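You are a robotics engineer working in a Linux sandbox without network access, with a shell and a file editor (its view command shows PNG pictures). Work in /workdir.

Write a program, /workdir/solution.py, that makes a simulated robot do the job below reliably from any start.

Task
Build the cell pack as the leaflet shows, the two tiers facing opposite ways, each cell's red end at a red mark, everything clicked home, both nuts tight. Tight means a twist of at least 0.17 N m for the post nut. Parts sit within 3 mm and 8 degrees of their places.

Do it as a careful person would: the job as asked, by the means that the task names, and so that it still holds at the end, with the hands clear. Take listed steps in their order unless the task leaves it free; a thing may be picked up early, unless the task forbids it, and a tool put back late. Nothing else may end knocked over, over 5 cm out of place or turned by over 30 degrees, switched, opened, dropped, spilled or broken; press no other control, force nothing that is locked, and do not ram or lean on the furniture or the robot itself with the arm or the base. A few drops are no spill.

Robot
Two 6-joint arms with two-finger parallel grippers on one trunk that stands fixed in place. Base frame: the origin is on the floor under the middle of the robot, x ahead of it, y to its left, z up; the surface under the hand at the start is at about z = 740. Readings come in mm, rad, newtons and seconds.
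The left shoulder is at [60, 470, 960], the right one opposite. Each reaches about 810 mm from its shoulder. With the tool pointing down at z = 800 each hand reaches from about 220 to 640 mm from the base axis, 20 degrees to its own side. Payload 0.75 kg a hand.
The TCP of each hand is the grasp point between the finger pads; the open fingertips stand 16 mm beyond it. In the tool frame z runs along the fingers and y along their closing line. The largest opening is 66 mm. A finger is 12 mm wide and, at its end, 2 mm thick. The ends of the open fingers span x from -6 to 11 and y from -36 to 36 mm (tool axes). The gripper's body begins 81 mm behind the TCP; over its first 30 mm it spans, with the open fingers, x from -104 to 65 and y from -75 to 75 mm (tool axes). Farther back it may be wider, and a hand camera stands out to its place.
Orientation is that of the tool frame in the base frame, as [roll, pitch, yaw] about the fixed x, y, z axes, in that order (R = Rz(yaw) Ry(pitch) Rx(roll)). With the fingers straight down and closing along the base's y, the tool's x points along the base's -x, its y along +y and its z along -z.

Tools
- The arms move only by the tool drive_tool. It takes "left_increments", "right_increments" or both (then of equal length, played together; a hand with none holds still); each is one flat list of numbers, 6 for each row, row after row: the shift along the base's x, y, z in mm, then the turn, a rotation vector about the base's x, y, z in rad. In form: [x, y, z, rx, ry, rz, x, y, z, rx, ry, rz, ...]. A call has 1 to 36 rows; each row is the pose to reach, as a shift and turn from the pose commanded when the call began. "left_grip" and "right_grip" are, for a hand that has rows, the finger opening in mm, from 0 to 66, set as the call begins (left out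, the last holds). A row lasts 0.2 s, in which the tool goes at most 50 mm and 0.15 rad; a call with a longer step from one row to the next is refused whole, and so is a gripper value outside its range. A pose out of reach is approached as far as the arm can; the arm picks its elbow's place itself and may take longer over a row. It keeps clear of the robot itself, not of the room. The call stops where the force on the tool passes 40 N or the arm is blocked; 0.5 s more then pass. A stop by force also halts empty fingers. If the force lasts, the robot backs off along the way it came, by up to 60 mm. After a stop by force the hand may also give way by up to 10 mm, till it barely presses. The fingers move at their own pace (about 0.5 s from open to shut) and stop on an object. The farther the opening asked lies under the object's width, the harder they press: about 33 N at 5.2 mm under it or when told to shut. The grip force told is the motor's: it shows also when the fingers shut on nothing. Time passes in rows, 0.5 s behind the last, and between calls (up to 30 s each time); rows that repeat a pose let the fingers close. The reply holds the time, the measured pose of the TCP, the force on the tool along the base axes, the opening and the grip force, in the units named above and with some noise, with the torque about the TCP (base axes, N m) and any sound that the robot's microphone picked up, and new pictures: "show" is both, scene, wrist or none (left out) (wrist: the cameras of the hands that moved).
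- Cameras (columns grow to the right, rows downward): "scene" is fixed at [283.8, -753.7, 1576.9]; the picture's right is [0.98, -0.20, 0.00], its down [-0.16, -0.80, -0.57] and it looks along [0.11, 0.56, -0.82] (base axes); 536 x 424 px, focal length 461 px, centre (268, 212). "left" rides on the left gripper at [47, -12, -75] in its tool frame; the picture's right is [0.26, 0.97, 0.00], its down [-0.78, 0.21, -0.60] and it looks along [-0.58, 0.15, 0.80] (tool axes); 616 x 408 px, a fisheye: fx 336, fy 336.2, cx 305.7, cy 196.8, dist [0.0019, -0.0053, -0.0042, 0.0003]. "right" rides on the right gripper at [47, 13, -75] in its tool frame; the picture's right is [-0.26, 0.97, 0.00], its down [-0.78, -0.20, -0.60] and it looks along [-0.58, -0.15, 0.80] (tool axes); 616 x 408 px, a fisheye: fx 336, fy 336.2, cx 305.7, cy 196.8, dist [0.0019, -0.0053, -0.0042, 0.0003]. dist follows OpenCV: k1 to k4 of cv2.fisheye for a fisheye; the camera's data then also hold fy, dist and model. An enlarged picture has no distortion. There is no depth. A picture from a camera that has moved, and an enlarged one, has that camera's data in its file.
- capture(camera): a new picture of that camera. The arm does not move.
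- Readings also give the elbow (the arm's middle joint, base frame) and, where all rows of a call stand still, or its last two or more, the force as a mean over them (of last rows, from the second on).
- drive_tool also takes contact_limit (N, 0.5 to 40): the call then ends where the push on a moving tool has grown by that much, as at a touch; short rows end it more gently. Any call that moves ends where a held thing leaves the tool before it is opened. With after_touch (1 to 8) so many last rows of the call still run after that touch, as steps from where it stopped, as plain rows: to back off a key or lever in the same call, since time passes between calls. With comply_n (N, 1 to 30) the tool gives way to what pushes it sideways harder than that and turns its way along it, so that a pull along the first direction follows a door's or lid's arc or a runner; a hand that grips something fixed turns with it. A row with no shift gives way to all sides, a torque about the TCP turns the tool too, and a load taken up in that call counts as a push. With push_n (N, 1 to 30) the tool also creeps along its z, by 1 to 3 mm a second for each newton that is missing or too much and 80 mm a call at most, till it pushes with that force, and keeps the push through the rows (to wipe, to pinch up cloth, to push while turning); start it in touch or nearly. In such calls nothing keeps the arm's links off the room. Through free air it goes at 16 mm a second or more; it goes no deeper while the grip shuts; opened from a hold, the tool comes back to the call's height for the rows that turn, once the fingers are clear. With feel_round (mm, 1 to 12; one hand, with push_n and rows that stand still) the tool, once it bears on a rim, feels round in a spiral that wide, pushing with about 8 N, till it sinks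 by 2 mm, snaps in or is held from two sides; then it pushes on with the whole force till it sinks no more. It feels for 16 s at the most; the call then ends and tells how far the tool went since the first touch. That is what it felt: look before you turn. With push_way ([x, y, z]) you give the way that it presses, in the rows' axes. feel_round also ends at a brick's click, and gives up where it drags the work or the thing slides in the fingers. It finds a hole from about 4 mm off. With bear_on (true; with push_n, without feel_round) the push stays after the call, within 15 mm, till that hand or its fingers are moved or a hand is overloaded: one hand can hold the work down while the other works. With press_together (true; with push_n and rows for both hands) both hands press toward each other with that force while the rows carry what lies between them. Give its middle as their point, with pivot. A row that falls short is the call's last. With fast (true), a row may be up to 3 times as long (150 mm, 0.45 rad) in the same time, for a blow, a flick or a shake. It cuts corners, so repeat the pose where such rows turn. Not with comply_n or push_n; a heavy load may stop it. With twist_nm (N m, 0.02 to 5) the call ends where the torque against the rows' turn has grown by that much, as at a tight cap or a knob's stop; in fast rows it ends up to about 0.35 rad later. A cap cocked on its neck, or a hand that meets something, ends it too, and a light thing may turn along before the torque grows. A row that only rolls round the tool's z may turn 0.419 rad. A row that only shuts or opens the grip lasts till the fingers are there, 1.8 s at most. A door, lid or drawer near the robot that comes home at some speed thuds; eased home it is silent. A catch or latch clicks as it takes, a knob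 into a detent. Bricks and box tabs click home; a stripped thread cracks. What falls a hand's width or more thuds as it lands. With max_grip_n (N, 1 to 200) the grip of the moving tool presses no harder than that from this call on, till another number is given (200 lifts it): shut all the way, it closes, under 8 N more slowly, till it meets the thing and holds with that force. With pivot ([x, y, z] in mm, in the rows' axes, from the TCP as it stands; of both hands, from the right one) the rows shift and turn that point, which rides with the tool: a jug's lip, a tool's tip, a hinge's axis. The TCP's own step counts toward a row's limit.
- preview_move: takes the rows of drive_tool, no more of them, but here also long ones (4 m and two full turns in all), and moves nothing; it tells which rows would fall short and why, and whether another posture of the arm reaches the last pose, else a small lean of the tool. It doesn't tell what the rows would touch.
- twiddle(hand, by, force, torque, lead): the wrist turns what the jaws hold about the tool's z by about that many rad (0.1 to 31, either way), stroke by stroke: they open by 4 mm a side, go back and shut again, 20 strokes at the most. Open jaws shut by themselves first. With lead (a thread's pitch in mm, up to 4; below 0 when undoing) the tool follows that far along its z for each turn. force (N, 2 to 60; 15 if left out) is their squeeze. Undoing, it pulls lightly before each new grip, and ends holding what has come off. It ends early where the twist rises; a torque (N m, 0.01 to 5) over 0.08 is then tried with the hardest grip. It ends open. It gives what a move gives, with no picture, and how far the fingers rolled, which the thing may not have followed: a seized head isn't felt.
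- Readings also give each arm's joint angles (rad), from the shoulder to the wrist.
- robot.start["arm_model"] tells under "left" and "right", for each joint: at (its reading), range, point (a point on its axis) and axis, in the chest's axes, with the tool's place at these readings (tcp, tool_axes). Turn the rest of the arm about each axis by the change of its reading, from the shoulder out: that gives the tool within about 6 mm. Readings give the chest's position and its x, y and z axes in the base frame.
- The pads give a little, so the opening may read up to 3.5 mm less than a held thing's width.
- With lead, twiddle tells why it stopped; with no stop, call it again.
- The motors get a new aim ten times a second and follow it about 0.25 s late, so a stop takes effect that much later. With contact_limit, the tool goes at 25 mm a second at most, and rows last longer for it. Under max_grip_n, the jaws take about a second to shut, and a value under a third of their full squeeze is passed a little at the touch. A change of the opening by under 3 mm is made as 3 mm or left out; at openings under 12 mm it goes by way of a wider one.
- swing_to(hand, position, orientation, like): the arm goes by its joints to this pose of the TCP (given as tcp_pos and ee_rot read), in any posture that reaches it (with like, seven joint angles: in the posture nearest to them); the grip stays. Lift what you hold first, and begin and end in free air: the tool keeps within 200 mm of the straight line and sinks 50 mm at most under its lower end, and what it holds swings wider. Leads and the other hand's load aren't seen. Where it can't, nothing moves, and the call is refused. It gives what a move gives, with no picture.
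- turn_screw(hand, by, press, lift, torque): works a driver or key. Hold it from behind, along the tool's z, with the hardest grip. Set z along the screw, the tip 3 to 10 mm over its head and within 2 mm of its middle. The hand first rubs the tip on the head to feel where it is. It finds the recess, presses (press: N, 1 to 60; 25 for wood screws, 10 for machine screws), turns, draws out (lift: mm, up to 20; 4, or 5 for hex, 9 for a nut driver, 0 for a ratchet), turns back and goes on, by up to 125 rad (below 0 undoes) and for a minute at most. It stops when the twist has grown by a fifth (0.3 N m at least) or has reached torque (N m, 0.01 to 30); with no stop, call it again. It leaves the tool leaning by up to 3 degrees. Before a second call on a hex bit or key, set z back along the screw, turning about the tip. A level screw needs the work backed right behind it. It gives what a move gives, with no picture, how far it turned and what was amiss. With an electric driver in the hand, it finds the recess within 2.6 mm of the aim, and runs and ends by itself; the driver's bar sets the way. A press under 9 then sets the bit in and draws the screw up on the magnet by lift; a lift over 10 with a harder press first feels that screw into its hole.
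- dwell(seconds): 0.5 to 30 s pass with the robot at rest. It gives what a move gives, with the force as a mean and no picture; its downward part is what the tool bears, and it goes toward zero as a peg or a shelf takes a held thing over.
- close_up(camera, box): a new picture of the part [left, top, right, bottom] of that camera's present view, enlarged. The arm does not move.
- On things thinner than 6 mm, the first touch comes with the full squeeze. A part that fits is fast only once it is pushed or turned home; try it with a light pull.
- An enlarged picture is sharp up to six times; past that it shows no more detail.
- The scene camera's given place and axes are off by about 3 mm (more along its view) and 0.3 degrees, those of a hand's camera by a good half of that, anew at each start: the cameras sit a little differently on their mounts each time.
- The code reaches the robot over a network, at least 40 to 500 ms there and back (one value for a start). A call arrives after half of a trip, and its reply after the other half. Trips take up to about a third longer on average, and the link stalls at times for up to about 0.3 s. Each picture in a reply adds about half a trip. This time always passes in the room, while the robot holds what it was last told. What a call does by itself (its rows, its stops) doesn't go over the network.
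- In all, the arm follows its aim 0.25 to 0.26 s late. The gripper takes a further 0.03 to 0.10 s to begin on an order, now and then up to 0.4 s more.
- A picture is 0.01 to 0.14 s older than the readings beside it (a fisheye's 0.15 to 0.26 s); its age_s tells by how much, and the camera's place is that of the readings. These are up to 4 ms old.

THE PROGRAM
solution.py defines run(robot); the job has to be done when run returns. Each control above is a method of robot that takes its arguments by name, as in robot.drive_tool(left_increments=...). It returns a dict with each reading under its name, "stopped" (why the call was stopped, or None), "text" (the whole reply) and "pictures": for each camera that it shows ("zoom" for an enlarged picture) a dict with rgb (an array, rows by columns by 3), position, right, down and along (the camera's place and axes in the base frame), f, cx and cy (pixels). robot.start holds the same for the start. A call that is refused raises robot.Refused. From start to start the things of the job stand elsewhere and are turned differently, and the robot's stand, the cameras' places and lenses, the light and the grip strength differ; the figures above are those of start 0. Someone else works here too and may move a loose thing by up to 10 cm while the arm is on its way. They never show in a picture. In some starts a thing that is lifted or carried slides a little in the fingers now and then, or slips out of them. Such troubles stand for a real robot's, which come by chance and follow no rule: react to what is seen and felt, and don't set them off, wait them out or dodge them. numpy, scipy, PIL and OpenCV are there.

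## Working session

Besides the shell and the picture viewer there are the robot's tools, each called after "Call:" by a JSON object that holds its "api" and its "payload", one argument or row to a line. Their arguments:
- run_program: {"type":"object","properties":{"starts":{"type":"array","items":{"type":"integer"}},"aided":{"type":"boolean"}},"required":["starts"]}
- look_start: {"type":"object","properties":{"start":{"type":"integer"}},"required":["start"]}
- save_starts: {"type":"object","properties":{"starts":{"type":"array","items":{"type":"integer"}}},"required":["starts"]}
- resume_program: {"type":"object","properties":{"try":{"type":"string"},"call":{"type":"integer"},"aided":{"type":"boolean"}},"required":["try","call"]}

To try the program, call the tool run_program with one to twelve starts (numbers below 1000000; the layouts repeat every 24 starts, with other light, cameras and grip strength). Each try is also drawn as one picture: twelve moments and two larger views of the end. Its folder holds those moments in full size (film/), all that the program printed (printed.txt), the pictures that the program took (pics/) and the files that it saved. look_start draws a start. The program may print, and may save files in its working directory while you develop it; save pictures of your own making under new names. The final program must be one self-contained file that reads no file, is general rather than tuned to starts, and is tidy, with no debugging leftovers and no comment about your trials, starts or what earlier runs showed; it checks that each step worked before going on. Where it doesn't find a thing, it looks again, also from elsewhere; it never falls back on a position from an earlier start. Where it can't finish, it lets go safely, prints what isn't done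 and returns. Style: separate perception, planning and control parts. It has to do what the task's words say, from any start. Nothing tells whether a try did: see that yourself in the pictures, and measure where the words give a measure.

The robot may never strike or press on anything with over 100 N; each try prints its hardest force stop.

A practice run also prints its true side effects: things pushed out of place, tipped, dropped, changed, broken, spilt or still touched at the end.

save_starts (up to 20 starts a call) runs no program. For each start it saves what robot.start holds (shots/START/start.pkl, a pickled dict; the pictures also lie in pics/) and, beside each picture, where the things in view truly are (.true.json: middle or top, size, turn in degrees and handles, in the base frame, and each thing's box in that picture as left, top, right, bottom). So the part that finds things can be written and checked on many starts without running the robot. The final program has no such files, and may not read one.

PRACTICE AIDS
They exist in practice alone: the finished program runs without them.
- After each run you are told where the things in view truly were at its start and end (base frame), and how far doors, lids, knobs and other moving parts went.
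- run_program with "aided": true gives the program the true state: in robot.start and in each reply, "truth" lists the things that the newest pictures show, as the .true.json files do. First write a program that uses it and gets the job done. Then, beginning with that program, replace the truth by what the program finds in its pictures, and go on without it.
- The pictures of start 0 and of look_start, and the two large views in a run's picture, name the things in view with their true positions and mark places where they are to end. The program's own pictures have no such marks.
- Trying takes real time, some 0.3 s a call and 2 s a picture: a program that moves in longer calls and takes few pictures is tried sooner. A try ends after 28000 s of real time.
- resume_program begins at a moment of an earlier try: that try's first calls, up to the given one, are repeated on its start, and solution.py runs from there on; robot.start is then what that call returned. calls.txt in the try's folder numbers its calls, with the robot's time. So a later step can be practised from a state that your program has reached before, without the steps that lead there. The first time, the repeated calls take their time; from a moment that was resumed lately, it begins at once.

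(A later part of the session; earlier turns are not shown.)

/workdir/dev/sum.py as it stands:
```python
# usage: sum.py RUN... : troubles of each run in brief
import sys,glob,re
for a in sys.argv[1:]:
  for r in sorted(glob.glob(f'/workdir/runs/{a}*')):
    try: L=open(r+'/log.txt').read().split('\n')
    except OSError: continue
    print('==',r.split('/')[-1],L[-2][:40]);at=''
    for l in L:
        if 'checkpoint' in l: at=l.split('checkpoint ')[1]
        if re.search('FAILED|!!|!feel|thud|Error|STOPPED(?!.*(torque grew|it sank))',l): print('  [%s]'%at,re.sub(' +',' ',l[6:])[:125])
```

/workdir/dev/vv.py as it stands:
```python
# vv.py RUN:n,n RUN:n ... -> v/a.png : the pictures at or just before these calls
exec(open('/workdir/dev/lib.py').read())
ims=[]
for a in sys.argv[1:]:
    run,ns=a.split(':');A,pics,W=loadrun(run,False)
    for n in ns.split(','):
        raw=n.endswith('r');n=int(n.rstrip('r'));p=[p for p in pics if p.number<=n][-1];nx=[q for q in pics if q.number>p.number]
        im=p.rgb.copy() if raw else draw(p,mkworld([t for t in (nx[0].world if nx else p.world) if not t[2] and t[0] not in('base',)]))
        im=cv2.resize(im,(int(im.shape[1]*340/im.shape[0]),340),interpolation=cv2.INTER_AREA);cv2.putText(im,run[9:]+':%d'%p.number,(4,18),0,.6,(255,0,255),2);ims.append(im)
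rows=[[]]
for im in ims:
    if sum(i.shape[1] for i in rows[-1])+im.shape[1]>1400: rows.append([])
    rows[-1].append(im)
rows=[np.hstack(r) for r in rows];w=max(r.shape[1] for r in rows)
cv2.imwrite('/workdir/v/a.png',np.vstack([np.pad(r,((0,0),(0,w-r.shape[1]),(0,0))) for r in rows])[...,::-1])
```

```bash
cd /workdir; grep -n "pack" runs/047_start48/log.txt | cut -c1-150 | head -120
```

```text
34:  302 c147   released cell(280 31 748 y90 e86) in pack [-246.48  157.29   -2.      0.78    0.11   90.23] gap 29.90
42:  343 c169   released plug(349 -180 756 y-90 e49) in pack [-167.51  -61.1     5.77  127.02    0.21 -126.79] gap 28.70
49:  381 c188   released uppe(554 205 751 y90 e0) in pack [ 27.17 324.82  -0.59   0.7    0.29  90.08] gap 23.10
55:  420 c205   released base(487 1 761 y1 e0) in pack [0. 0. 0. 0. 0. 0.] gap 21.80
56:  424 c208   pack True [-1.53 -0.09 -2.67  0.67 -0.49  0.02] [485.1    0.5  749.86]
63:  465 c225   pack True [-0.14  0.16  0.71 -0.14 -0.22 -0.06] [484.95   0.66 750.57]
68:  472 c230   released cell(476 74 783 y1 e91) in pack [ 0.01 73.05 32.81  0.17 -0.01  0.12] gap 21.90
79:  523 c259   pack True [ 0.07 -0.15 -0.61  0.24  0.08  0.11] [485.03   0.51 749.96]
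84:  530 c264   released cell(477 47 784 y1 e32) in pack [ 0.18 46.21 33.56 -0.06 -0.   -0.08] gap 21.90
95:  572 c292   pack True [-0.24  0.13 -0.45 -0.14 -0.03  0.06] [484.78   0.64 749.51]
100:  580 c297   released cell(479 -72 783 y1 e92) in pack [ -0.04 -72.45  32.92   0.12  -0.08  -0.14] gap 21.90
101:  593 c304   pack True [ 0.1  -0.02  0.57  0.25 -0.16  0.12] [484.88   0.61 750.08]
112:  626 c326   pack True [ 0.03 -0.16 -0.11 -0.37  0.11 -0.23] [484.91   0.45 749.97]
117:  640 c336   released cell(478 -46 783 y1 e64) in pack [  0.04 -46.06  33.09   0.17  -0.05  -0.17] gap 21.90
128:  676 c362   pack True [ 0.13  0.12 -0.14  0.1  -0.1  -0.03] [485.04   0.56 749.83]
133:  686 c369   released cell(478 -20 782 y1 e60) in pack [  0.05 -20.23  32.17  -0.2   -0.02   0.02] gap 21.90
134:  692 c374   pack True [-0.03 -0.21 -0.13 -0.09  0.16  0.06] [485.     0.35 749.7 ]
146:  744 c403   pack True [-0.31  0.06  0.23  0.13 -0.17  0.06] [484.69   0.42 749.93]
151:  751 c408   released cell(476 20 782 y1 e46) in pack [-0.64 19.65 32.12  0.1   0.09 -0.32] gap 22.30
152:  757 c413   pack True [-0.04  0.17  0.25  0.05  0.19 -0.1 ] [484.65   0.59 750.18]
158:  776 c425   pack True [-0.26  0.22 -0.12  0.21 -0.55  0.04] [484.39   0.81 750.06]
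170:  816 c451   released uppe(484 2 782 y-179 e0) in pack [  -0.41    1.1    30.4    -0.68   -0.17 -179.81] gap 23.10
171:  825 c457   pack True [-0.03  0.49  0.62 -0.36  0.26 -0.01] [484.36   1.3  750.68]
179:  849 c473   pack True [-0.27  0.56 -0.46  0.1   0.28  0.02] [484.09   1.86 750.22]
184:  855 c477   released cell(489 75 805 y-179 e94) in pack [ -0.94  73.    55.13   0.04  -0.1  179.93] gap 21.90
196:  905 c505   pack True [ 0.04 -0.16  0.28  0.07  0.01  0.01] [484.13   1.7  750.5 ]
201:  912 c510   released cell(491 49 806 y-179 e80) in pack [   0.48   47.52   55.4     0.     -0.   -179.97] gap 21.90
212:  958 c538   pack True [-0.32 -0.43 -1.02 -0.21  0.11 -0.05] [483.81   1.27 749.48]
217:  967 c544   released cell(493 -71 806 y-179 e91) in pack [  0.76 -72.62  55.76   0.14  -0.06 179.89] gap 21.90
228: 1011 c574   pack True [ 0.82 -1.02  0.04  0.19 -0.16  0.08] [484.63   0.25 749.53]
233: 1023 c583   released cell(493 -47 806 y-179 e66) in pack [  0.38 -47.2   56.72   0.12   0.17 179.98] gap 21.90
244: 1058 c606   pack True [-0.06  0.31 -0.04 -0.06  0.01  0.07] [484.57   0.56 749.49]
249: 1065 c610   released cell(493 -18 807 y-179 e83) in pack [   0.27  -18.9    57.03    0.24    0.01 -180.  ] gap 21.90
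260: 1109 c637   pack True [-0.   -0.19  0.37  0.   -0.27 -0.09] [484.57   0.36 749.86]
265: 1117 c643   released cell(492 20 805 y-179 e83) in pack [  0.81  19.54  54.91  -0.1    0.21 179.99] gap 21.90
266: 1123 c648   pack True [ 0.03 -1.06  0.39 -0.08  0.31 -0.05] [484.6   -0.7  750.25]
272: 1147 c661   pack True [-0.59  0.41 -0.01  0.06  0.25 -0.18] [484.01  -0.29 750.24]
286: 1193 c694   released fuse(484 0 805 y1 e0) in pack [-0.06  0.57 52.61  0.14 -0.26  0.18] gap 27.50
287: 1202 c700   pack True [ 0.48 -0.09  0.3   0.08 -0.45  0.14] [484.49  -0.38 750.54]
297: 1229 c718   released nut(292 -2 753 y0 e13) in pack [-192.34    1.23   -9.12   -0.65    0.68   -0.68] gap 34.90
303: 1259 c736   pack True [-0.03  0.88 -0.49  0.09  0.15  0.1 ] [484.46   0.5  750.05]
305: 1263 c740   pack True [-0.26  0.13  0.12  0.03 -0.04 -0.16] [484.19   0.63 750.17]
311: 1273 c750   pack True [-0.53 -0.16 -0.11 -0.01 -0.02  0.  ] [483.66   0.47 750.07]
314: 1278 c753   released nut(483 100 825 y-44 e28) in pack [  0.61  99.64  62.74   0.1   -0.58 -45.3 ] gap 34.20
315: 1283 c757   pack True [ 0.17 -0.03  0.41 -0.08 -0.01  0.07] [483.83   0.44 750.48]
317: 1301 c768   pack True [ 0.23  0.06  0.02 -0.   -0.01  0.1 ] [484.06   0.5  750.5 ]
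319: 1321 c781   pack True [-0.16  0.11  0.04  0.06 -0.01 -0.04] [483.9    0.6  750.54]
321: 1340 c793   pack True [-0.02  0.1  -0.26  0.16  0.21 -0.04] [483.88   0.71 750.27]
323: 1367 c806   pack True [ 0.15 -0.06  0.22 -0.19 -0.1  -0.06] [484.03   0.65 750.49]
325: 1389 c816   pack True [-0.82  0.02 -0.12 -0.21  0.03  0.23] [483.22   0.67 750.37]
328: 1410 c827   pack True [-0.08  0.18  0.06  0.02 -0.02  0.06] [483.13   0.85 750.43]
337: 1452 c857   pack True [ 0.08 -0.97 -0.4   0.18 -0.03 -0.04] [483.22  -0.12 750.03]
339: 1456 c861   pack True [ 0.09 -0.1   0.11 -0.07 -0.04  0.17] [483.31  -0.22 750.14]
343: 1465 c870   pack True [-0.3  -0.25 -0.17 -0.02 -0.01 -0.02] [483.01  -0.47 749.96]
346: 1470 c875   pack True [-1.3  -0.51  0.06  0.01  0.   -0.69] [481.7   -0.98 750.02]
349: 1475 c880   pack True [-0.21 -0.06 -0.11  0.02  0.   -0.06] [481.49  -1.04 749.91]
353: 1480 c885   pack True [ 0.02 -0.1   0.03 -0.01 -0.03 -0.08] [481.51  -1.14 749.94]
356: 1484 c890   pack True [-1.87 -0.7   0.21  0.01  0.03 -0.92] [479.64  -1.84 750.15]
359: 1489 c895   pack True [-0.03 -0.09 -0.15  0.04 -0.   -0.09] [479.61  -1.93 750.  ]
363: 1496 c901   pack True [-0.05 -0.27  0.07 -0.05 -0.02 -0.  ] [479.55  -2.2  750.07]
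366: 1500 c906   pack True [-1.44 -0.3   0.11  0.02  0.03 -0.6 ] [478.11  -2.49 750.17]
368: 1504 c910   pack True [ 0.06 -0.09 -0.08  0.02 -0.   -0.04] [478.17  -2.59 750.09]
372: 1509 c915   pack True [ 0.06 -0.04  0.07 -0.02 -0.01 -0.09] [478.23  -2.63 750.16]
375: 1514 c920   pack True [-1.91 -0.69 -0.03  0.01 -0.   -0.77] [476.32  -3.33 750.13]
377: 1518 c924   pack True [ 0.02 -0.12  0.08  0.01  0.03 -0.12] [476.33  -3.45 750.21]
381: 1523 c929   pack True [-0.29 -0.24  0.07 -0.02 -0.01  0.01] [476.04  -3.68 750.28]
387: 1542 c942   released nut(389 -96 764 y-0 e26) in pack [-83.35 -95.95   0.93  -0.19   0.51   1.97] gap 34.00
388: 1548 c947   pack True [-0.2   0.65  0.52  0.06 -0.22 -0.09] [475.84  -3.03 750.8 ]
394: 1579 c963   pack True [-0.26 -0.54  0.16 -0.02  0.27 -0.2 ] [475.58  -3.57 750.97]
396: 1583 c967   pack True [-0.09 -0.26 -0.39 -0.05  0.04 -0.02] [475.49  -3.84 750.57]
400: 1589 c972   pack True [-0.08 -0.33 -0.3  -0.03 -0.01 -0.04] [475.41  -4.17 750.27]
403: 1594 c975   released nut(472 -101 826 y-48 e20) in pack [  0.8  -97.74  62.69  -0.92  -0.36 -45.16] gap 35.00
404: 1600 c979   pack True [ 0.11  0.52  0.01  0.17 -0.03 -0.03] [475.52  -3.65 750.28]
406: 1622 c992   pack True [-0.65 -0.46 -0.11 -0.12  0.01 -0.26] [474.87  -4.11 750.17]
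408: 1640 c1003   pack True [-0.19 -0.15  0.28  0.07  0.02 -0.05] [474.68  -4.26 750.45]
410: 1662 c1016   pack True [-0.84 -0.52 -0.11 -0.04  0.01 -0.47] [473.83  -4.78 750.35]
412: 1682 c1027   pack True [-0.09  0.67 -0.57  0.09 -0.12 -0.11] [473.74  -4.11 749.77]
414: 1704 c1037   pack True [-1.16 -0.37  0.07 -0.07  0.15 -0.45] [472.58  -4.48 749.84]
417: 1728 c1050   pack True [-0.95 -0.5  -0.18  0.07 -0.07 -0.33] [471.63  -4.98 749.67]
426: 1765 c1078   pack True [ 0.21 -1.5   0.96 -0.1  -0.07 -0.16] [471.84  -6.47 750.63]
428: 1770 c1082   pack True [-0.27  0.31  0.21  0.01  0.06 -0.14] [471.57  -6.16 750.84]
439: 1799 c1105   released yell(474 13 833 y86 e82) in pack [ 0.61 18.88 71.57  0.34  0.32  0.13] gap 40.80
448: 1828 c1124   released gree(282 90 745 y-180 e57) in pack [-196.01   70.08   -5.61  -72.87   66.66   72.5 ] gap 40.80
454: 1860 c1142   pack True [-0.5  -0.38 -0.68 -0.13  0.17 -0.28] [471.08  -6.54 750.16]
456: 1865 c1146   pack True [-0.36 -0.17  0.17  0.    0.18  0.01] [470.71  -6.71 750.32]
465: 1883 c1159   released gree(469 -25 832 y85 e59) in pack [ -0.66 -19.09  71.08  -0.14   0.23  -0.1 ] gap 40.60
479: 1956 c1195   pack True [ 0.73  0.67  0.39  0.06 -0.41  0.06] [471.44  -6.04 750.71]
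491: 2009 c1222   pack True [-0.03 -0.04  0.21 -0.04  0.    0.01] [471.41  -6.08 750.92]
503: 2060 c1248   pack True [-0.17  0.03 -0.05  0.03  0.05 -0.06] [471.24  -6.06 750.87]
515: 2111 c1275   pack True [ 0.19 -0.21 -0.29  0.02 -0.03 -0.02] [471.43  -6.26 750.58]
527: 2166 c1302   pack True [-0.29  0.17  0.08 -0.04  0.06  0.08] [471.14  -6.09 750.66]
```

```bash
cd /workdir; sed -n 329,402p runs/047_start48/log.txt | cut -c1-160
```

```text
 1410 c828   seated nut 0.67 159 [ 0.15  0.3  -0.22 -0.65  0.29 -0.01]
 1420 c838   twist 0.35 idle 0.04
 1425 c841 == checkpoint left nut
 1425 c841 approach r nut(356 -239 762 y-0 e26) cost 0.02 tilts 3 0 w 22.50 34.50 to right nut
 1435 c847   measure nut 0.58 137 [-0.28  0.41  0.82 -1.93  1.39  1.77]
 1435 c847   seen [-0.28  0.41  0.82 -1.93  1.39  1.77] ok
 1440 c850   grasp miss [ 0.16  0.12 -0.29 -0.14 -0.11  0.01] gap 22.10 32.80
 1451 c856   held 0.80 158 [ 0.12  0.19  0.36 -0.1   0.44  0.03]
 1452 c857   pack True [ 0.08 -0.97 -0.4   0.18 -0.03 -0.04] [483.22  -0.12 750.03]
 1454 c860   held 0.79 158 [ 0.06  0.01 -0.14  0.01  0.05 -0.25]
 1456 c861   pack True [ 0.09 -0.1   0.11 -0.07 -0.04  0.17] [483.31  -0.22 750.14]
 1461 c866   align 1.55 -> 0.02 in 5, above 7.7
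 1463 c867   sink 14.69 [-1.3  -0.54 -9.73] F [-2.0, -1.2, 7.1]
 1464 c869   held 0.81 165 [ 0.35  0.06 -0.02 -0.34  0.52 -0.01]
 1465 c870   pack True [-0.3  -0.25 -0.17 -0.02 -0.01 -0.02] [483.01  -0.47 749.96]
 1465 c870   enter right nut 0.00 [5.52] aside 1.5 !!
 1469 c874   held 0.78 152 [-0.03  0.01  0.18 -0.16  0.36 -0.07]
 1470 c875   pack True [-1.3  -0.51  0.06  0.01  0.   -0.69] [481.7   -0.98 750.02]
 1473 c878   unsteady 2
 1473 c879   held 0.78 153 [-0.03 -0.01  0.03 -0.01 -0.01 -0.19]
 1475 c880   pack True [-0.21 -0.06 -0.11  0.02  0.   -0.06] [481.49  -1.04 749.91]
 1476 c881   align 1.50 -> 0.04 in 1, above 4.8
 1478 c882   sink 11.85 [-0.59 -0.41 -6.52] F [-0.9, -1.5, 6.7]
 1479 c884   held 0.80 157 [ 0.79 -0.07  0.12  0.35  0.68  0.06]
 1480 c885   pack True [ 0.02 -0.1   0.03 -0.01 -0.03 -0.08] [481.51  -1.14 749.94]
 1480 c885   enter right nut 0.00 [5.45] aside 1.4 !!
 1483 c889   held 0.80 158 [-0.02  0.08  0.34 -0.6   0.3   0.03]
 1484 c890   pack True [-1.87 -0.7   0.21  0.01  0.03 -0.92] [479.64  -1.84 750.15]
 1487 c893   held 0.80 156 [ 0.01 -0.   -0.02 -0.    0.02  0.13]
 1489 c895   unsteady 2
 1489 c895   pack True [-0.03 -0.09 -0.15  0.04 -0.   -0.09] [479.61  -1.93 750.  ]
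 1492 c897   align 1.28 -> 0.22 in 2, above 5.5
 1494 c898   sink 12.52 [-0.53 -0.57 -7.51] F [-2.2, -2.7, 7.4]
 1494 c900   held 0.81 160 [ 0.47  0.01 -0.08  0.04  0.53  0.04]
 1496 c901   pack True [-0.05 -0.27  0.07 -0.05 -0.02 -0.  ] [479.55  -2.2  750.07]
 1496 c901   enter right nut 0.00 [5.31] aside 1.4 !!
 1499 c905   held 0.78 157 [-0.05  0.11  0.23 -0.55 -0.07  0.25]
 1500 c906   pack True [-1.44 -0.3   0.11  0.02  0.03 -0.6 ] [478.11  -2.49 750.17]
 1503 c909   held 0.79 156 [ 0.02  0.   -0.03  0.02  0.02  0.11]
 1504 c910   pack True [ 0.06 -0.09 -0.08  0.02 -0.   -0.04] [478.17  -2.59 750.09]
 1505 c911   align 1.32 -> 0.27 in 1, above 7.1
 1507 c912   sink 14.11 [-0.92 -1.31 -8.69] F [-9.5, -7.5, 5.8]
 1508 c914   held 0.80 159 [ 1.46  0.02  0.27 -0.04  0.62  0.11]
 1509 c915   pack True [ 0.06 -0.04  0.07 -0.02 -0.01 -0.09] [478.23  -2.63 750.16]
 1509 c915   enter right nut 0.00 [5.38] aside 1.5 !!
 1513 c919   held 0.81 161 [ 0.08  0.07  0.2  -0.42  0.44  0.22]
 1514 c920   pack True [-1.91 -0.69 -0.03  0.01 -0.   -0.77] [476.32  -3.33 750.13]
 1516 c923   held 0.82 162 [ 0.03  0.01  0.   -0.08  0.07  0.2 ]
 1518 c924   pack True [ 0.02 -0.12  0.08  0.01  0.03 -0.12] [476.33  -3.45 750.21]
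 1519 c925   align 0.95 -> 0.32 in 1, above 5.0
 1521 c926   sink 12.03 [-0.54 -0.55 -7.03] F [-2.5, -2.4, 7.4]
 1522 c928   held 0.81 163 [ 0.56  0.02 -0.11  0.13  0.26  0.26]
 1523 c929   pack True [-0.29 -0.24  0.07 -0.02 -0.01  0.01] [476.04  -3.68 750.28]
 1523 c929   enter right nut 0.00 [5.37] aside 1.4 !!
 1526 c931 FAILED the right nut does not go into its place
 1536 c938   held 0.81 153 [-0.1   0.05 -0.21 -0.1  -0.73  0.12]
 1540 c940   sink 9.65 [-0.06 -0.13 -2.82] F [-5.5, -6.2, 9.4]
 1542 c941   let go nut 21.90
 1542 c942   released nut(389 -96 764 y-0 e26) in pack [-83.35 -95.95   0.93  -0.19   0.51   1.97] gap 34.00
 1548 c947   pack True [-0.2   0.65  0.52  0.06 -0.22 -0.09] [475.84  -3.03 750.8 ]
 1548 c947 approach r nut(390 -96 764 y-0 e25) cost 0.00 tilts 1 0 w 22.50 34.50 to right nut
 1559 c952   measure nut 0.71 183 [-0.21 -0.09 -0.47  0.45 -0.47 -1.87]
 1559 c952   seen [-0.27 -0.63 -0.43  1.29 -0.74 -1.87] ok
 1564 c955   grasp miss [-0.39  0.03 -0.83  0.08  0.04 -0.23] gap 22.10 33.00
 1578 c962   held 0.83 167 [-0.04  0.07  0.04  0.12 -0.24 -0.13]
 1579 c963   pack True [-0.26 -0.54  0.16 -0.02  0.27 -0.2 ] [475.58  -3.57 750.97]
 1582 c966   held 0.83 169 [ 0.01  0.06 -0.04 -0.08  0.04 -0.05]
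 1583 c967   pack True [-0.09 -0.26 -0.39 -0.05  0.04 -0.02] [475.49  -3.84 750.57]
 1585 c968   align 1.60 -> 0.28 in 1, above 6.9
 1587 c969   sink 13.90 [-1.72 -0.23 -8.49] F [-11.9, -9.9, 6.5]
 1588 c971   held 0.84 166 [-0.38  0.08  0.79 -0.32 -0.64  0.21]
 1589 c972   pack True [-0.08 -0.33 -0.3  -0.03 -0.01 -0.04] [475.41  -4.17 750.27]
 1589 c972   enter right nut 0.00 [5.27] aside 1.3 
 1592 c974   let go nut 21.90
```

```bash
cd /workdir; cat dev/nuts.py; grep -h "enter .* nut" runs/04[67]_*/log.txt | awk '{print $7,$9,$10}' | tr -d '[]' | sort -n | tr '\n' ';'; echo; grep -h "enter .*\(plug\|fuse\|cover\|holder\)" runs/04[67]_*/log.txt | cut -c13- | sort | awk '{print}' | cut -c1-80 | awk '{k=$2; a[k]=a[k]" "$(NF-($NF=="!!"))($NF=="!!"?"!":"")} END{for(k in a) print k,a[k]}'
```

```text
import glob,re,sys
for run in sorted(sum([glob.glob(f'/workdir/runs/{p}*_start*') for p in sys.argv[1:]],[])):
    L=open(run+'/log.txt').read().split('\n');cur=[]
    for i,l in enumerate(L):
        if re.search(r'enter (left|right) nut',l):
            j=i
            while j>0 and 'align' not in L[j]: j-=1
            seg=L[j:i+1];al=re.search(r'-> ([\d.]+) in (\d+), above ([-\d.]+)',seg[0])
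            ex=''.join('P' if ' press' in s else 'F' if '!feel' in s else '' for s in seg)
            rel=next((s for s in L[i+1:i+4] if 'released' in s),'');rel=re.search(r'in pack (\[.*?\])',rel);
            nxt=next((s for s in L[i+1:i+30] if 'seated nut' in s),'');
            print(run.split('/')[-1],l.split()[3][0],*(al.groups() if al else ''),ex or '-',re.search(r'\[.*\]',l).group(),' '.join(rel.group(1)[1:].split()[:3]) if rel else '','|',' '.join(nxt.replace('[',' ').split()[4:9]))
4.71 0.6 ;5.27 1.3 ;5.3 0.3 ;5.31 1.4 !!;5.33 0.5 ;5.33 0.7 ;5.37 1.4 !!;5.38 1.5 !!;5.41 1.4 ;5.44 0.9 ;5.44 1.3 ;5.45 1.0 ;5.45 1.2 ;5.45 1.4 !!;5.48 0.5 ;5.51 0.3 ;5.52 1.5 !!;5.55 0.9 ;5.62 1.1 ;5.69 0.5 ;5.71 0.7 ;5.72 0.8 ;5.74 1.8 !!;5.81 0.9 ;5.81 1.1 ;5.82 1.0 ;5.86 1.5 !!;5.88 1.3 ;6. 1.2 ;6.03 1.7 !!;6.08 0.8 ;6.59 1.0 ;
yellow  0.7 0.4 0.6 0.5 0.7 1.1 0.5 0.7 1.1 0.4 0.3 0.7
upper  0.7 1.0 0.3 0.9 1.1 0.5 1.0 0.3 0.9 0.5 1.4 0.5
fuse  0.7 0.8 1.0 0.9 0.4 1.0 0.6 0.6 1.8 0.7 0.4 1.0
plug  0.3 0.2 0.6 0.1 0.2 0.7 5.1! 0.7 0.1 0.5 0.8 1.1 0.9 8.2
cover  2.2 1.1 1.2 0.3 4.1! 0.6! 0.8 1.7 0.8 0.9 0.5 1.4 6.1! 7.3! 1.8 1.0 0.8
green  0.6 0.3 0.1 1.5 0.2 0.6 0.7 0.5 0.5 0.8 1.0 0.6 0.4 0.7
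```

```bash
cd /workdir; python3 dev/sum.py 047_start61 | cut -c1-125; grep -n "checkpoint" runs/047_start61/log.txt | tail -8
```

```text
== 047_start61  2454 c1436 == checkpoint away
  [] c59 !! survey 0 220
  [looked] c175 !! clarify plug(501 112 755 y131 e36)
  [looked] c175 !! look_for plug(501 112 755 y131 e36)
  [looked] c184 FAILED the plug is not where it was
  [lower cell 6] c313 STOPPED drive_tool stopped in row 10 (left hand): the held thing left the tool; the commanded pose is n
  [lower cell 6] c313 FAILED the cell slipped out of the fingers
  [lower cell 6] c319 !! look_for cell(472 267 782 y137 e77)
  [yellow fuse] c1092 !! drag [-7.66 6.43 0. ] [-3.79 6.68 -0.32 0.41 -0.78 -0.09]
  [yellow fuse] c1094 !! look_for gree(386 -110 754 y-30 e70)
  [yellow fuse] c1118 !! drag [-7.66 6.43 0. ] [-1.11 7.6 -0.18 1.19 -1.3 -0.26]
  [yellow fuse] c1120 !! look_for gree(386 -110 754 y-30 e67)
  [yellow fuse] c1143 !! drag [-7.66 6.43 0. ] [-2.02 6.04 0.19 0.6 -0.96 0.03]
  [yellow fuse] c1145 !! look_for gree(386 -109 753 y-30 e65)
  [yellow fuse] c1169 !! drag [-7.66 6.43 0. ] [-1.37 9.1 0.1 1.26 -1.48 -0.09]
  [yellow fuse] c1171 !! look_for gree(387 -109 754 y-30 e67)
  [yellow fuse] c1185 FAILED no hand can get at the green fuse
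  [yellow fuse] c1266 STOPPED drive_tool stopped in row 3 (right hand): the force on the tool passed its limit at 40 N (the r
320: 1351 c775 == checkpoint fuse deck
363: 1573 c922 == checkpoint left nut
398: 1767 c1046 == checkpoint right nut
416: 1821 c1079 == checkpoint yellow fuse
480: 2181 c1283 == checkpoint green fuse
525: 2383 c1391 == checkpoint cover
544: 2447 c1434 == checkpoint plug
545: 2454 c1436 == checkpoint away
```

```bash
cd /workdir; sed -n 416,480p runs/047_start61/log.txt | cut -c1-150; python3 dev/vv.py 047_start61:1087,1100,1113
```

```text
 1821 c1079 == checkpoint yellow fuse
 1826 c1083   measure green fuse 0.92 299 [-0.3  -0.    0.13 -1.38 -1.76  0.24]
 1833 c1087   align 3.00 -> 1.43 in 3, above 9.3
 1835 c1088   sink 11.26 [-1.75 -2.27 -9.35] F [-1.1, -1.8, 6.4]
 1840 c1092 !! drag [-7.66  6.43  0.  ] [-3.79  6.68 -0.32  0.41 -0.78 -0.09]
 1843 c1094 !! look_for gree(386 -110 754 y-30 e70)
 1866 c1107   measure green fuse 0.86 305 [-0.01 -0.59 -0.98 -0.1   1.4  -0.76]
 1875 c1113   align 3.31 -> 1.29 in 5, above 9.9
 1877 c1114   sink 11.93 [-2.08 -2.3  -9.35] F [-1.3, -1.7, 7.9]
 1882 c1118 !! drag [-7.66  6.43  0.  ] [-1.11  7.6  -0.18  1.19 -1.3  -0.26]
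 1885 c1120 !! look_for gree(386 -110 754 y-30 e67)
 1915 c1134   measure green fuse 0.85 305 [-0.02 -0.66 -1.1  -0.46  1.88 -0.79]
 1922 c1138   align 2.89 -> 0.66 in 3, above 8.2
 1924 c1139   sink 10.20 [-1.7  -1.5  -7.69] F [-5.9, -5.8, 5.5]
 1929 c1143 !! drag [-7.66  6.43  0.  ] [-2.02  6.04  0.19  0.6  -0.96  0.03]
 1932 c1145 !! look_for gree(386 -109 753 y-30 e65)
 1962 c1159   measure green fuse 0.86 322 [-0.13 -0.55 -0.71 -0.42 -0.48  0.03]
 1970 c1164   align 2.45 -> 1.34 in 4, above 9.8
 1972 c1165   sink 11.82 [-2.24 -2.43 -9.7 ] F [-1.9, -2.2, 6.9]
 1977 c1169 !! drag [-7.66  6.43  0.  ] [-1.37  9.1   0.1   1.26 -1.48 -0.09]
 1980 c1171 !! look_for gree(387 -109 754 y-30 e67)
 2004 c1181 approach r gree(387 -106 754 y-30 e22) cost 5.33 tilts 7 8 w 28.80 34.80 to [ 330.   -208.9   744.45]
 2013 c1185   measure green fuse 0.94 275 [ 0.08  0.2  -0.49 -1.91 -0.07 -0.05]
 2013 c1185   seen [-0.32 -0.8  -0.65 -0.43  0.11 -0.18] REPLAN
 2013 c1185 FAILED no hand can get at the green fuse
 2030 c1193   pack True [-0.09  0.37  0.92 -0.02 -0.26 -0.05] [509.41   6.88 751.57]
 2030 c1193 approach r gree(386 -107 754 y-30 e52) cost 7.91 tilts 15 15 w 28.80 32.30 to [330.    55.1  744.45]
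 2044 c1199   measure green fuse 0.98 270 [-0.02  0.24 -0.34 -0.09  1.71  0.34]
 2044 c1199   seen [ 0.08  0.17 -0.47  2.03  1.18  0.23] ok
 2050 c1202   grasp miss [-0.46  0.56 -1.25 -0.08  0.21 -0.31] gap 27.80 33.10
 2062 c1208   held 0.96 171 [ 0.36 -0.01 -0.29  1.92  0.45  0.43]
 2066 c1210   sink 10.20 [-0.45 -0.77 -5.23] F [-5.9, -8.9, 7.6]
 2067 c1211   let go green fuse 27.80
 2068 c1212   released gree(330 65 743 y180 e82) in pack [-179.76   44.26   -7.74  -70.2    69.41   69.98] gap 40.80
 2070 c1214 approach l gree(330 65 743 y180 e82) cost 3.82 tilts 45 45 w 28.80 40.80 to green fuse
 2083 c1220   measure green fuse 0.98 218 [-0.06  1.09  0.81 -0.06 -0.04 -0.02]
 2083 c1220   seen [ 0.93  0.2   1.14  0.61 -0.24  0.27] ok
 2089 c1223   grasp miss [-0.54 -0.94  0.46 -0.28 -0.07 -0.35] gap 27.80 33.30
 2100 c1229   held 0.94 56 [ 0.18  0.67  0.03 -0.52  0.92 -0.62]
 2101 c1230   pack True [ 1.17 -0.47 -1.07 -0.16  0.38 -0.12] [510.58   6.4  750.5 ]
 2105 c1233   held 0.86 72 [-0.09  0.06  0.05  0.1  -1.37  0.08]
 2106 c1234   pack True [ 0.12 -0.16 -0.06 -0.08 -0.05  0.06] [510.7    6.24 750.44]
 2110 c1237   align 1.07 -> 0.33 in 3, above 9.7
 2112 c1238   sink 5.15 [ 0.34 -0.08 -3.09] F [-0.2, 0.5, 3.2]
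 2113 c1239   align 0.69 -> 0.26 in 1, above 6.3
 2115 c1240   sink 13.33 [-0.58  1.59 -8.7 ] F [-4.0, 5.4, 6.2]
 2118 c1242   press 3 [ 0.21 -0.01 -1.58] from [0.22 0.72 2.63] tilt45 [  9. -18.   8.]
 2120 c1245   held 0.88 77 [-1.21  0.01 -0.22  0.21 -3.91  0.23]
 2120 c1245   enter green fuse 0.00 [4.06 4.19] aside 0.3 
 2128 c1250   press 21 [-1.46 -0.11  0.58] from [ 0.14 -0.3   4.12] tilt49 [  8. -10.  25.]
 2128 c1250   let go green fuse 27.80
 2129 c1251   released gree(509 -13 833 y89 e58) in pack [ -1.4  -19.08  72.07  -0.27   0.34   0.07] gap 40.80
 2144 c1258   pack True [-0.41  0.61  0.18  0.15 -0.21  0.26] [510.3    6.85 750.62]
 2148 c1260   align 1.23 -> 0.36 in 1, above 6.3
 2149 c1261   sink 8.27 [-0.19 -0.21 -5.63] F [-10.2, -11.6, 1.9]
 2157 c1266 STOPPED drive_tool stopped in row 3 (right hand): the force on the tool passed its limit at 40 N (the readings are from after the
 2158 c1267   press 26 [1.   0.82 7.74] from [0.67 0.93 2.65] tilt23 [-12. -14.  -2.]
 2166 c1273   pack True [-1.03 -0.94  1.34 -0.19 -0.1  -0.8 ] [509.27   5.91 751.96]
 2166 c1274   seated green fuse 0.99 143 [ 0.41 -0.43  0.67  2.84 -1.43 -0.15]
 2172 c1277   pack True [ 0.62  0.87 -1.35  0.3   0.23  0.94] [509.89   6.78 750.61]
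 2174 c1278   align 0.45 -> 0.45 in 0, above 2.8
 2175 c1279   sink 4.76 [-0.22  0.1  -2.38] F [-11.1, -10.9, 3.2]
 2177 c1280   text ['heard: snap']
 2178 c1281   press 11 [-0.63 -0.03  4.72] from [-0.24  0.17  2.38] tilt23 [ 9. 10. 16.]
 2181 c1283 == checkpoint green fuse
```

View /workdir/v/a.png

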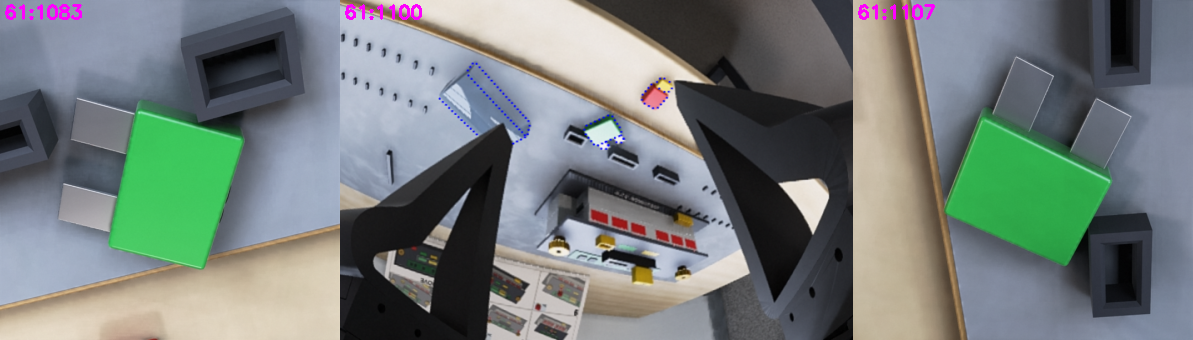

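```bash
cd /workdir; for r in runs/04[67]_*; do if grep -q "!! drag" $r/log.txt; then echo $r; grep -A14 "!! drag" $r/log.txt | grep "drag\|look_for\|approach" | cut -c1-120 | head -30; fi; done
```

```text
runs/046_start29
 1948 c1052 !! drag [-20.    34.64   0.  ] [-20.27  31.74 -23.88  -0.52   0.47  -0.01]
 1951 c1054 !! look_for gree(351 -38 763 y-162 e62)
 2007 c1082 !! drag [-1.74 -9.85  0.  ] [-0.   -4.89 -1.89  1.29 -0.84  0.1 ]
 2010 c1084 !! look_for gree(347 -41 762 y-173 e82)
 2027 c1093 approach r gree(349 -45 754 y-3 e10) cost 5.99 tilts 30 60 w 28.80 40.80 to green fuse
runs/047_start53
 1737 c964 !! drag [-10.   0.   0.] [-7.81 -3.87 -6.41 -1.38 -0.73 -0.02]
 1740 c966 !! look_for yell(303 7 747 y-23 e59)
 1764 c976 approach r yell(302 5 745 y-16 e30) cost 5.09 tilts 28 60 w 28.80 40.80 to yellow fuse
 1866 c1034 !! drag [-20.    34.64   0.  ] [-18.65  31.44 -22.59  -0.59   0.32  -0.13]
 1869 c1036 !! look_for gree(351 -38 762 y-162 e74)
 1889 c1046 approach r gree(350 -41 754 y161 e12) cost 4.90 tilts 15 15 w 28.80 40.80 to [282.    67.1  744.45]
 1900 c1051 approach r gree(346 -36 762 y-179 e12) cost 8.62 tilts 43 60 w 28.80 40.80 to green fuse
runs/047_start61
 1840 c1092 !! drag [-7.66  6.43  0.  ] [-3.79  6.68 -0.32  0.41 -0.78 -0.09]
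 1843 c1094 !! look_for gree(386 -110 754 y-30 e70)
 1882 c1118 !! drag [-7.66  6.43  0.  ] [-1.11  7.6  -0.18  1.19 -1.3  -0.26]
 1885 c1120 !! look_for gree(386 -110 754 y-30 e67)
 1929 c1143 !! drag [-7.66  6.43  0.  ] [-2.02  6.04  0.19  0.6  -0.96  0.03]
 1932 c1145 !! look_for gree(386 -109 753 y-30 e65)
 1977 c1169 !! drag [-7.66  6.43  0.  ] [-1.37  9.1   0.1   1.26 -1.48 -0.09]
 1980 c1171 !! look_for gree(387 -109 754 y-30 e67)
 2004 c1181 approach r gree(387 -106 754 y-30 e22) cost 5.33 tilts 7 8 w 28.80 34.80 to [ 330.   -208.9   744.45]
 2030 c1193 approach r gree(386 -107 754 y-30 e52) cost 7.91 tilts 15 15 w 28.80 32.30 to [330.    55.1  744.45]
runs/047_start63
 2810 c1469 !! drag [ 30.64 -25.71   0.  ] [ 26.32 -16.08  -8.42   1.67  -0.09   1.11]
 2813 c1471 !! look_for plug(468 -42 814 y91 e25)
 2858 c1492 !! drag [-1.74 -9.85  0.  ] [ 0.39 -2.01  0.09  2.71 -1.33  0.39]
 2861 c1494 !! look_for plug(465 -48 814 y103 e44)
 2906 c1515 !! drag [-5.   -8.66  0.  ] [-1.83 -3.05  1.79  2.41 -1.25  0.25]
 2909 c1517 !! look_for plug(468 -48 814 y102 e44)
 2954 c1538 !! drag [-1.74 -9.85  0.  ] [ 1.44 -3.22  0.11  2.42 -1.17  0.28]
 2957 c1540 !! look_for plug(465 -48 814 y100 e43)
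 3017 c1567 !! drag [ 30.64 -25.71   0.  ] [ 29.56 -20.45  -8.62   0.87  -0.28   0.81]
 3020 c1569 !! look_for plug(469 -49 814 y101 e44)
 3078 c1595 !! drag [ 30.64 -25.71   0.  ] [ 28.62 -17.34 -10.02   1.29  -0.44   0.51]
 3080 c1597 !! look_for plug(469 -49 814 y86 e48)
 3131 c1621 !! drag [ 30.64 -25.71   0.  ] [ 29.99 -19.65 -10.15   1.23  -0.4    0.46]
 3134 c1623 !! look_for plug(468 -50 814 y81 e48)
 3199 c1656 !! drag [ 30.64 -25.71   0.  ] [ 27.77 -19.52 -10.05   0.84  -0.1    0.73]
 3202 c1658 !! look_for plug(469 -53 814 y84 e38)
 3222 c1667 approach r plug(471 -57 813 y93 e18) cost 8.62 tilts 46 45 w 16.60 20.10 to [ 385.41 -141.35  754.9 ]
 3269 c1690 !! drag [26.31 -9.58  0.  ] [ 25.1   -9.02 -17.25  -0.26   0.78   0.01]
 3272 c1692 !! look_for plug(471 -56 815 y92 e42)
 3292 c1701 approach r plug(471 -57 813 y92 e22) cost 8.62 tilts 46 45 w 16.60 20.10 to [ 385.41 -141.35  754.9 ]
 3353 c1731 !! drag [26.31 -9.58  0.  ] [24.38 -4.29 -8.85  0.96 -0.24  0.77]
 3356 c1733 !! look_for plug(470 -57 815 y92 e51)
 3379 c1743 approach r plug(468 -56 812 y93 e22) cost 6.10 tilts 46 45 w 16.60 28.60 to [ 385.41 -141.35  754.9 ]
 3442 c1774 !! drag [ 37.59 -13.68   0.  ] [33.2  -3.42 -8.45  1.1  -0.57  1.01]
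 3445 c1776 !! look_for plug(468 -59 813 y94 e36)
 3468 c1785 approach r plug(472 -58 812 y96 e20) cost 6.77 tilts 46 45 w 16.60 22.60 to [ 385.41 -141.35  754.9 ]
 3481 c1790 approach r plug(470 -57 814 y97 e44) cost 5.87 tilts 42 45 w 16.60 28.60 to [ 385.41 -141.35  754.9 ]
 3515 c1811 approach r plug(393 -146 757 y60 e33) cost 2.88 tilts 29 60 w 16.60 28.60 to plug
```

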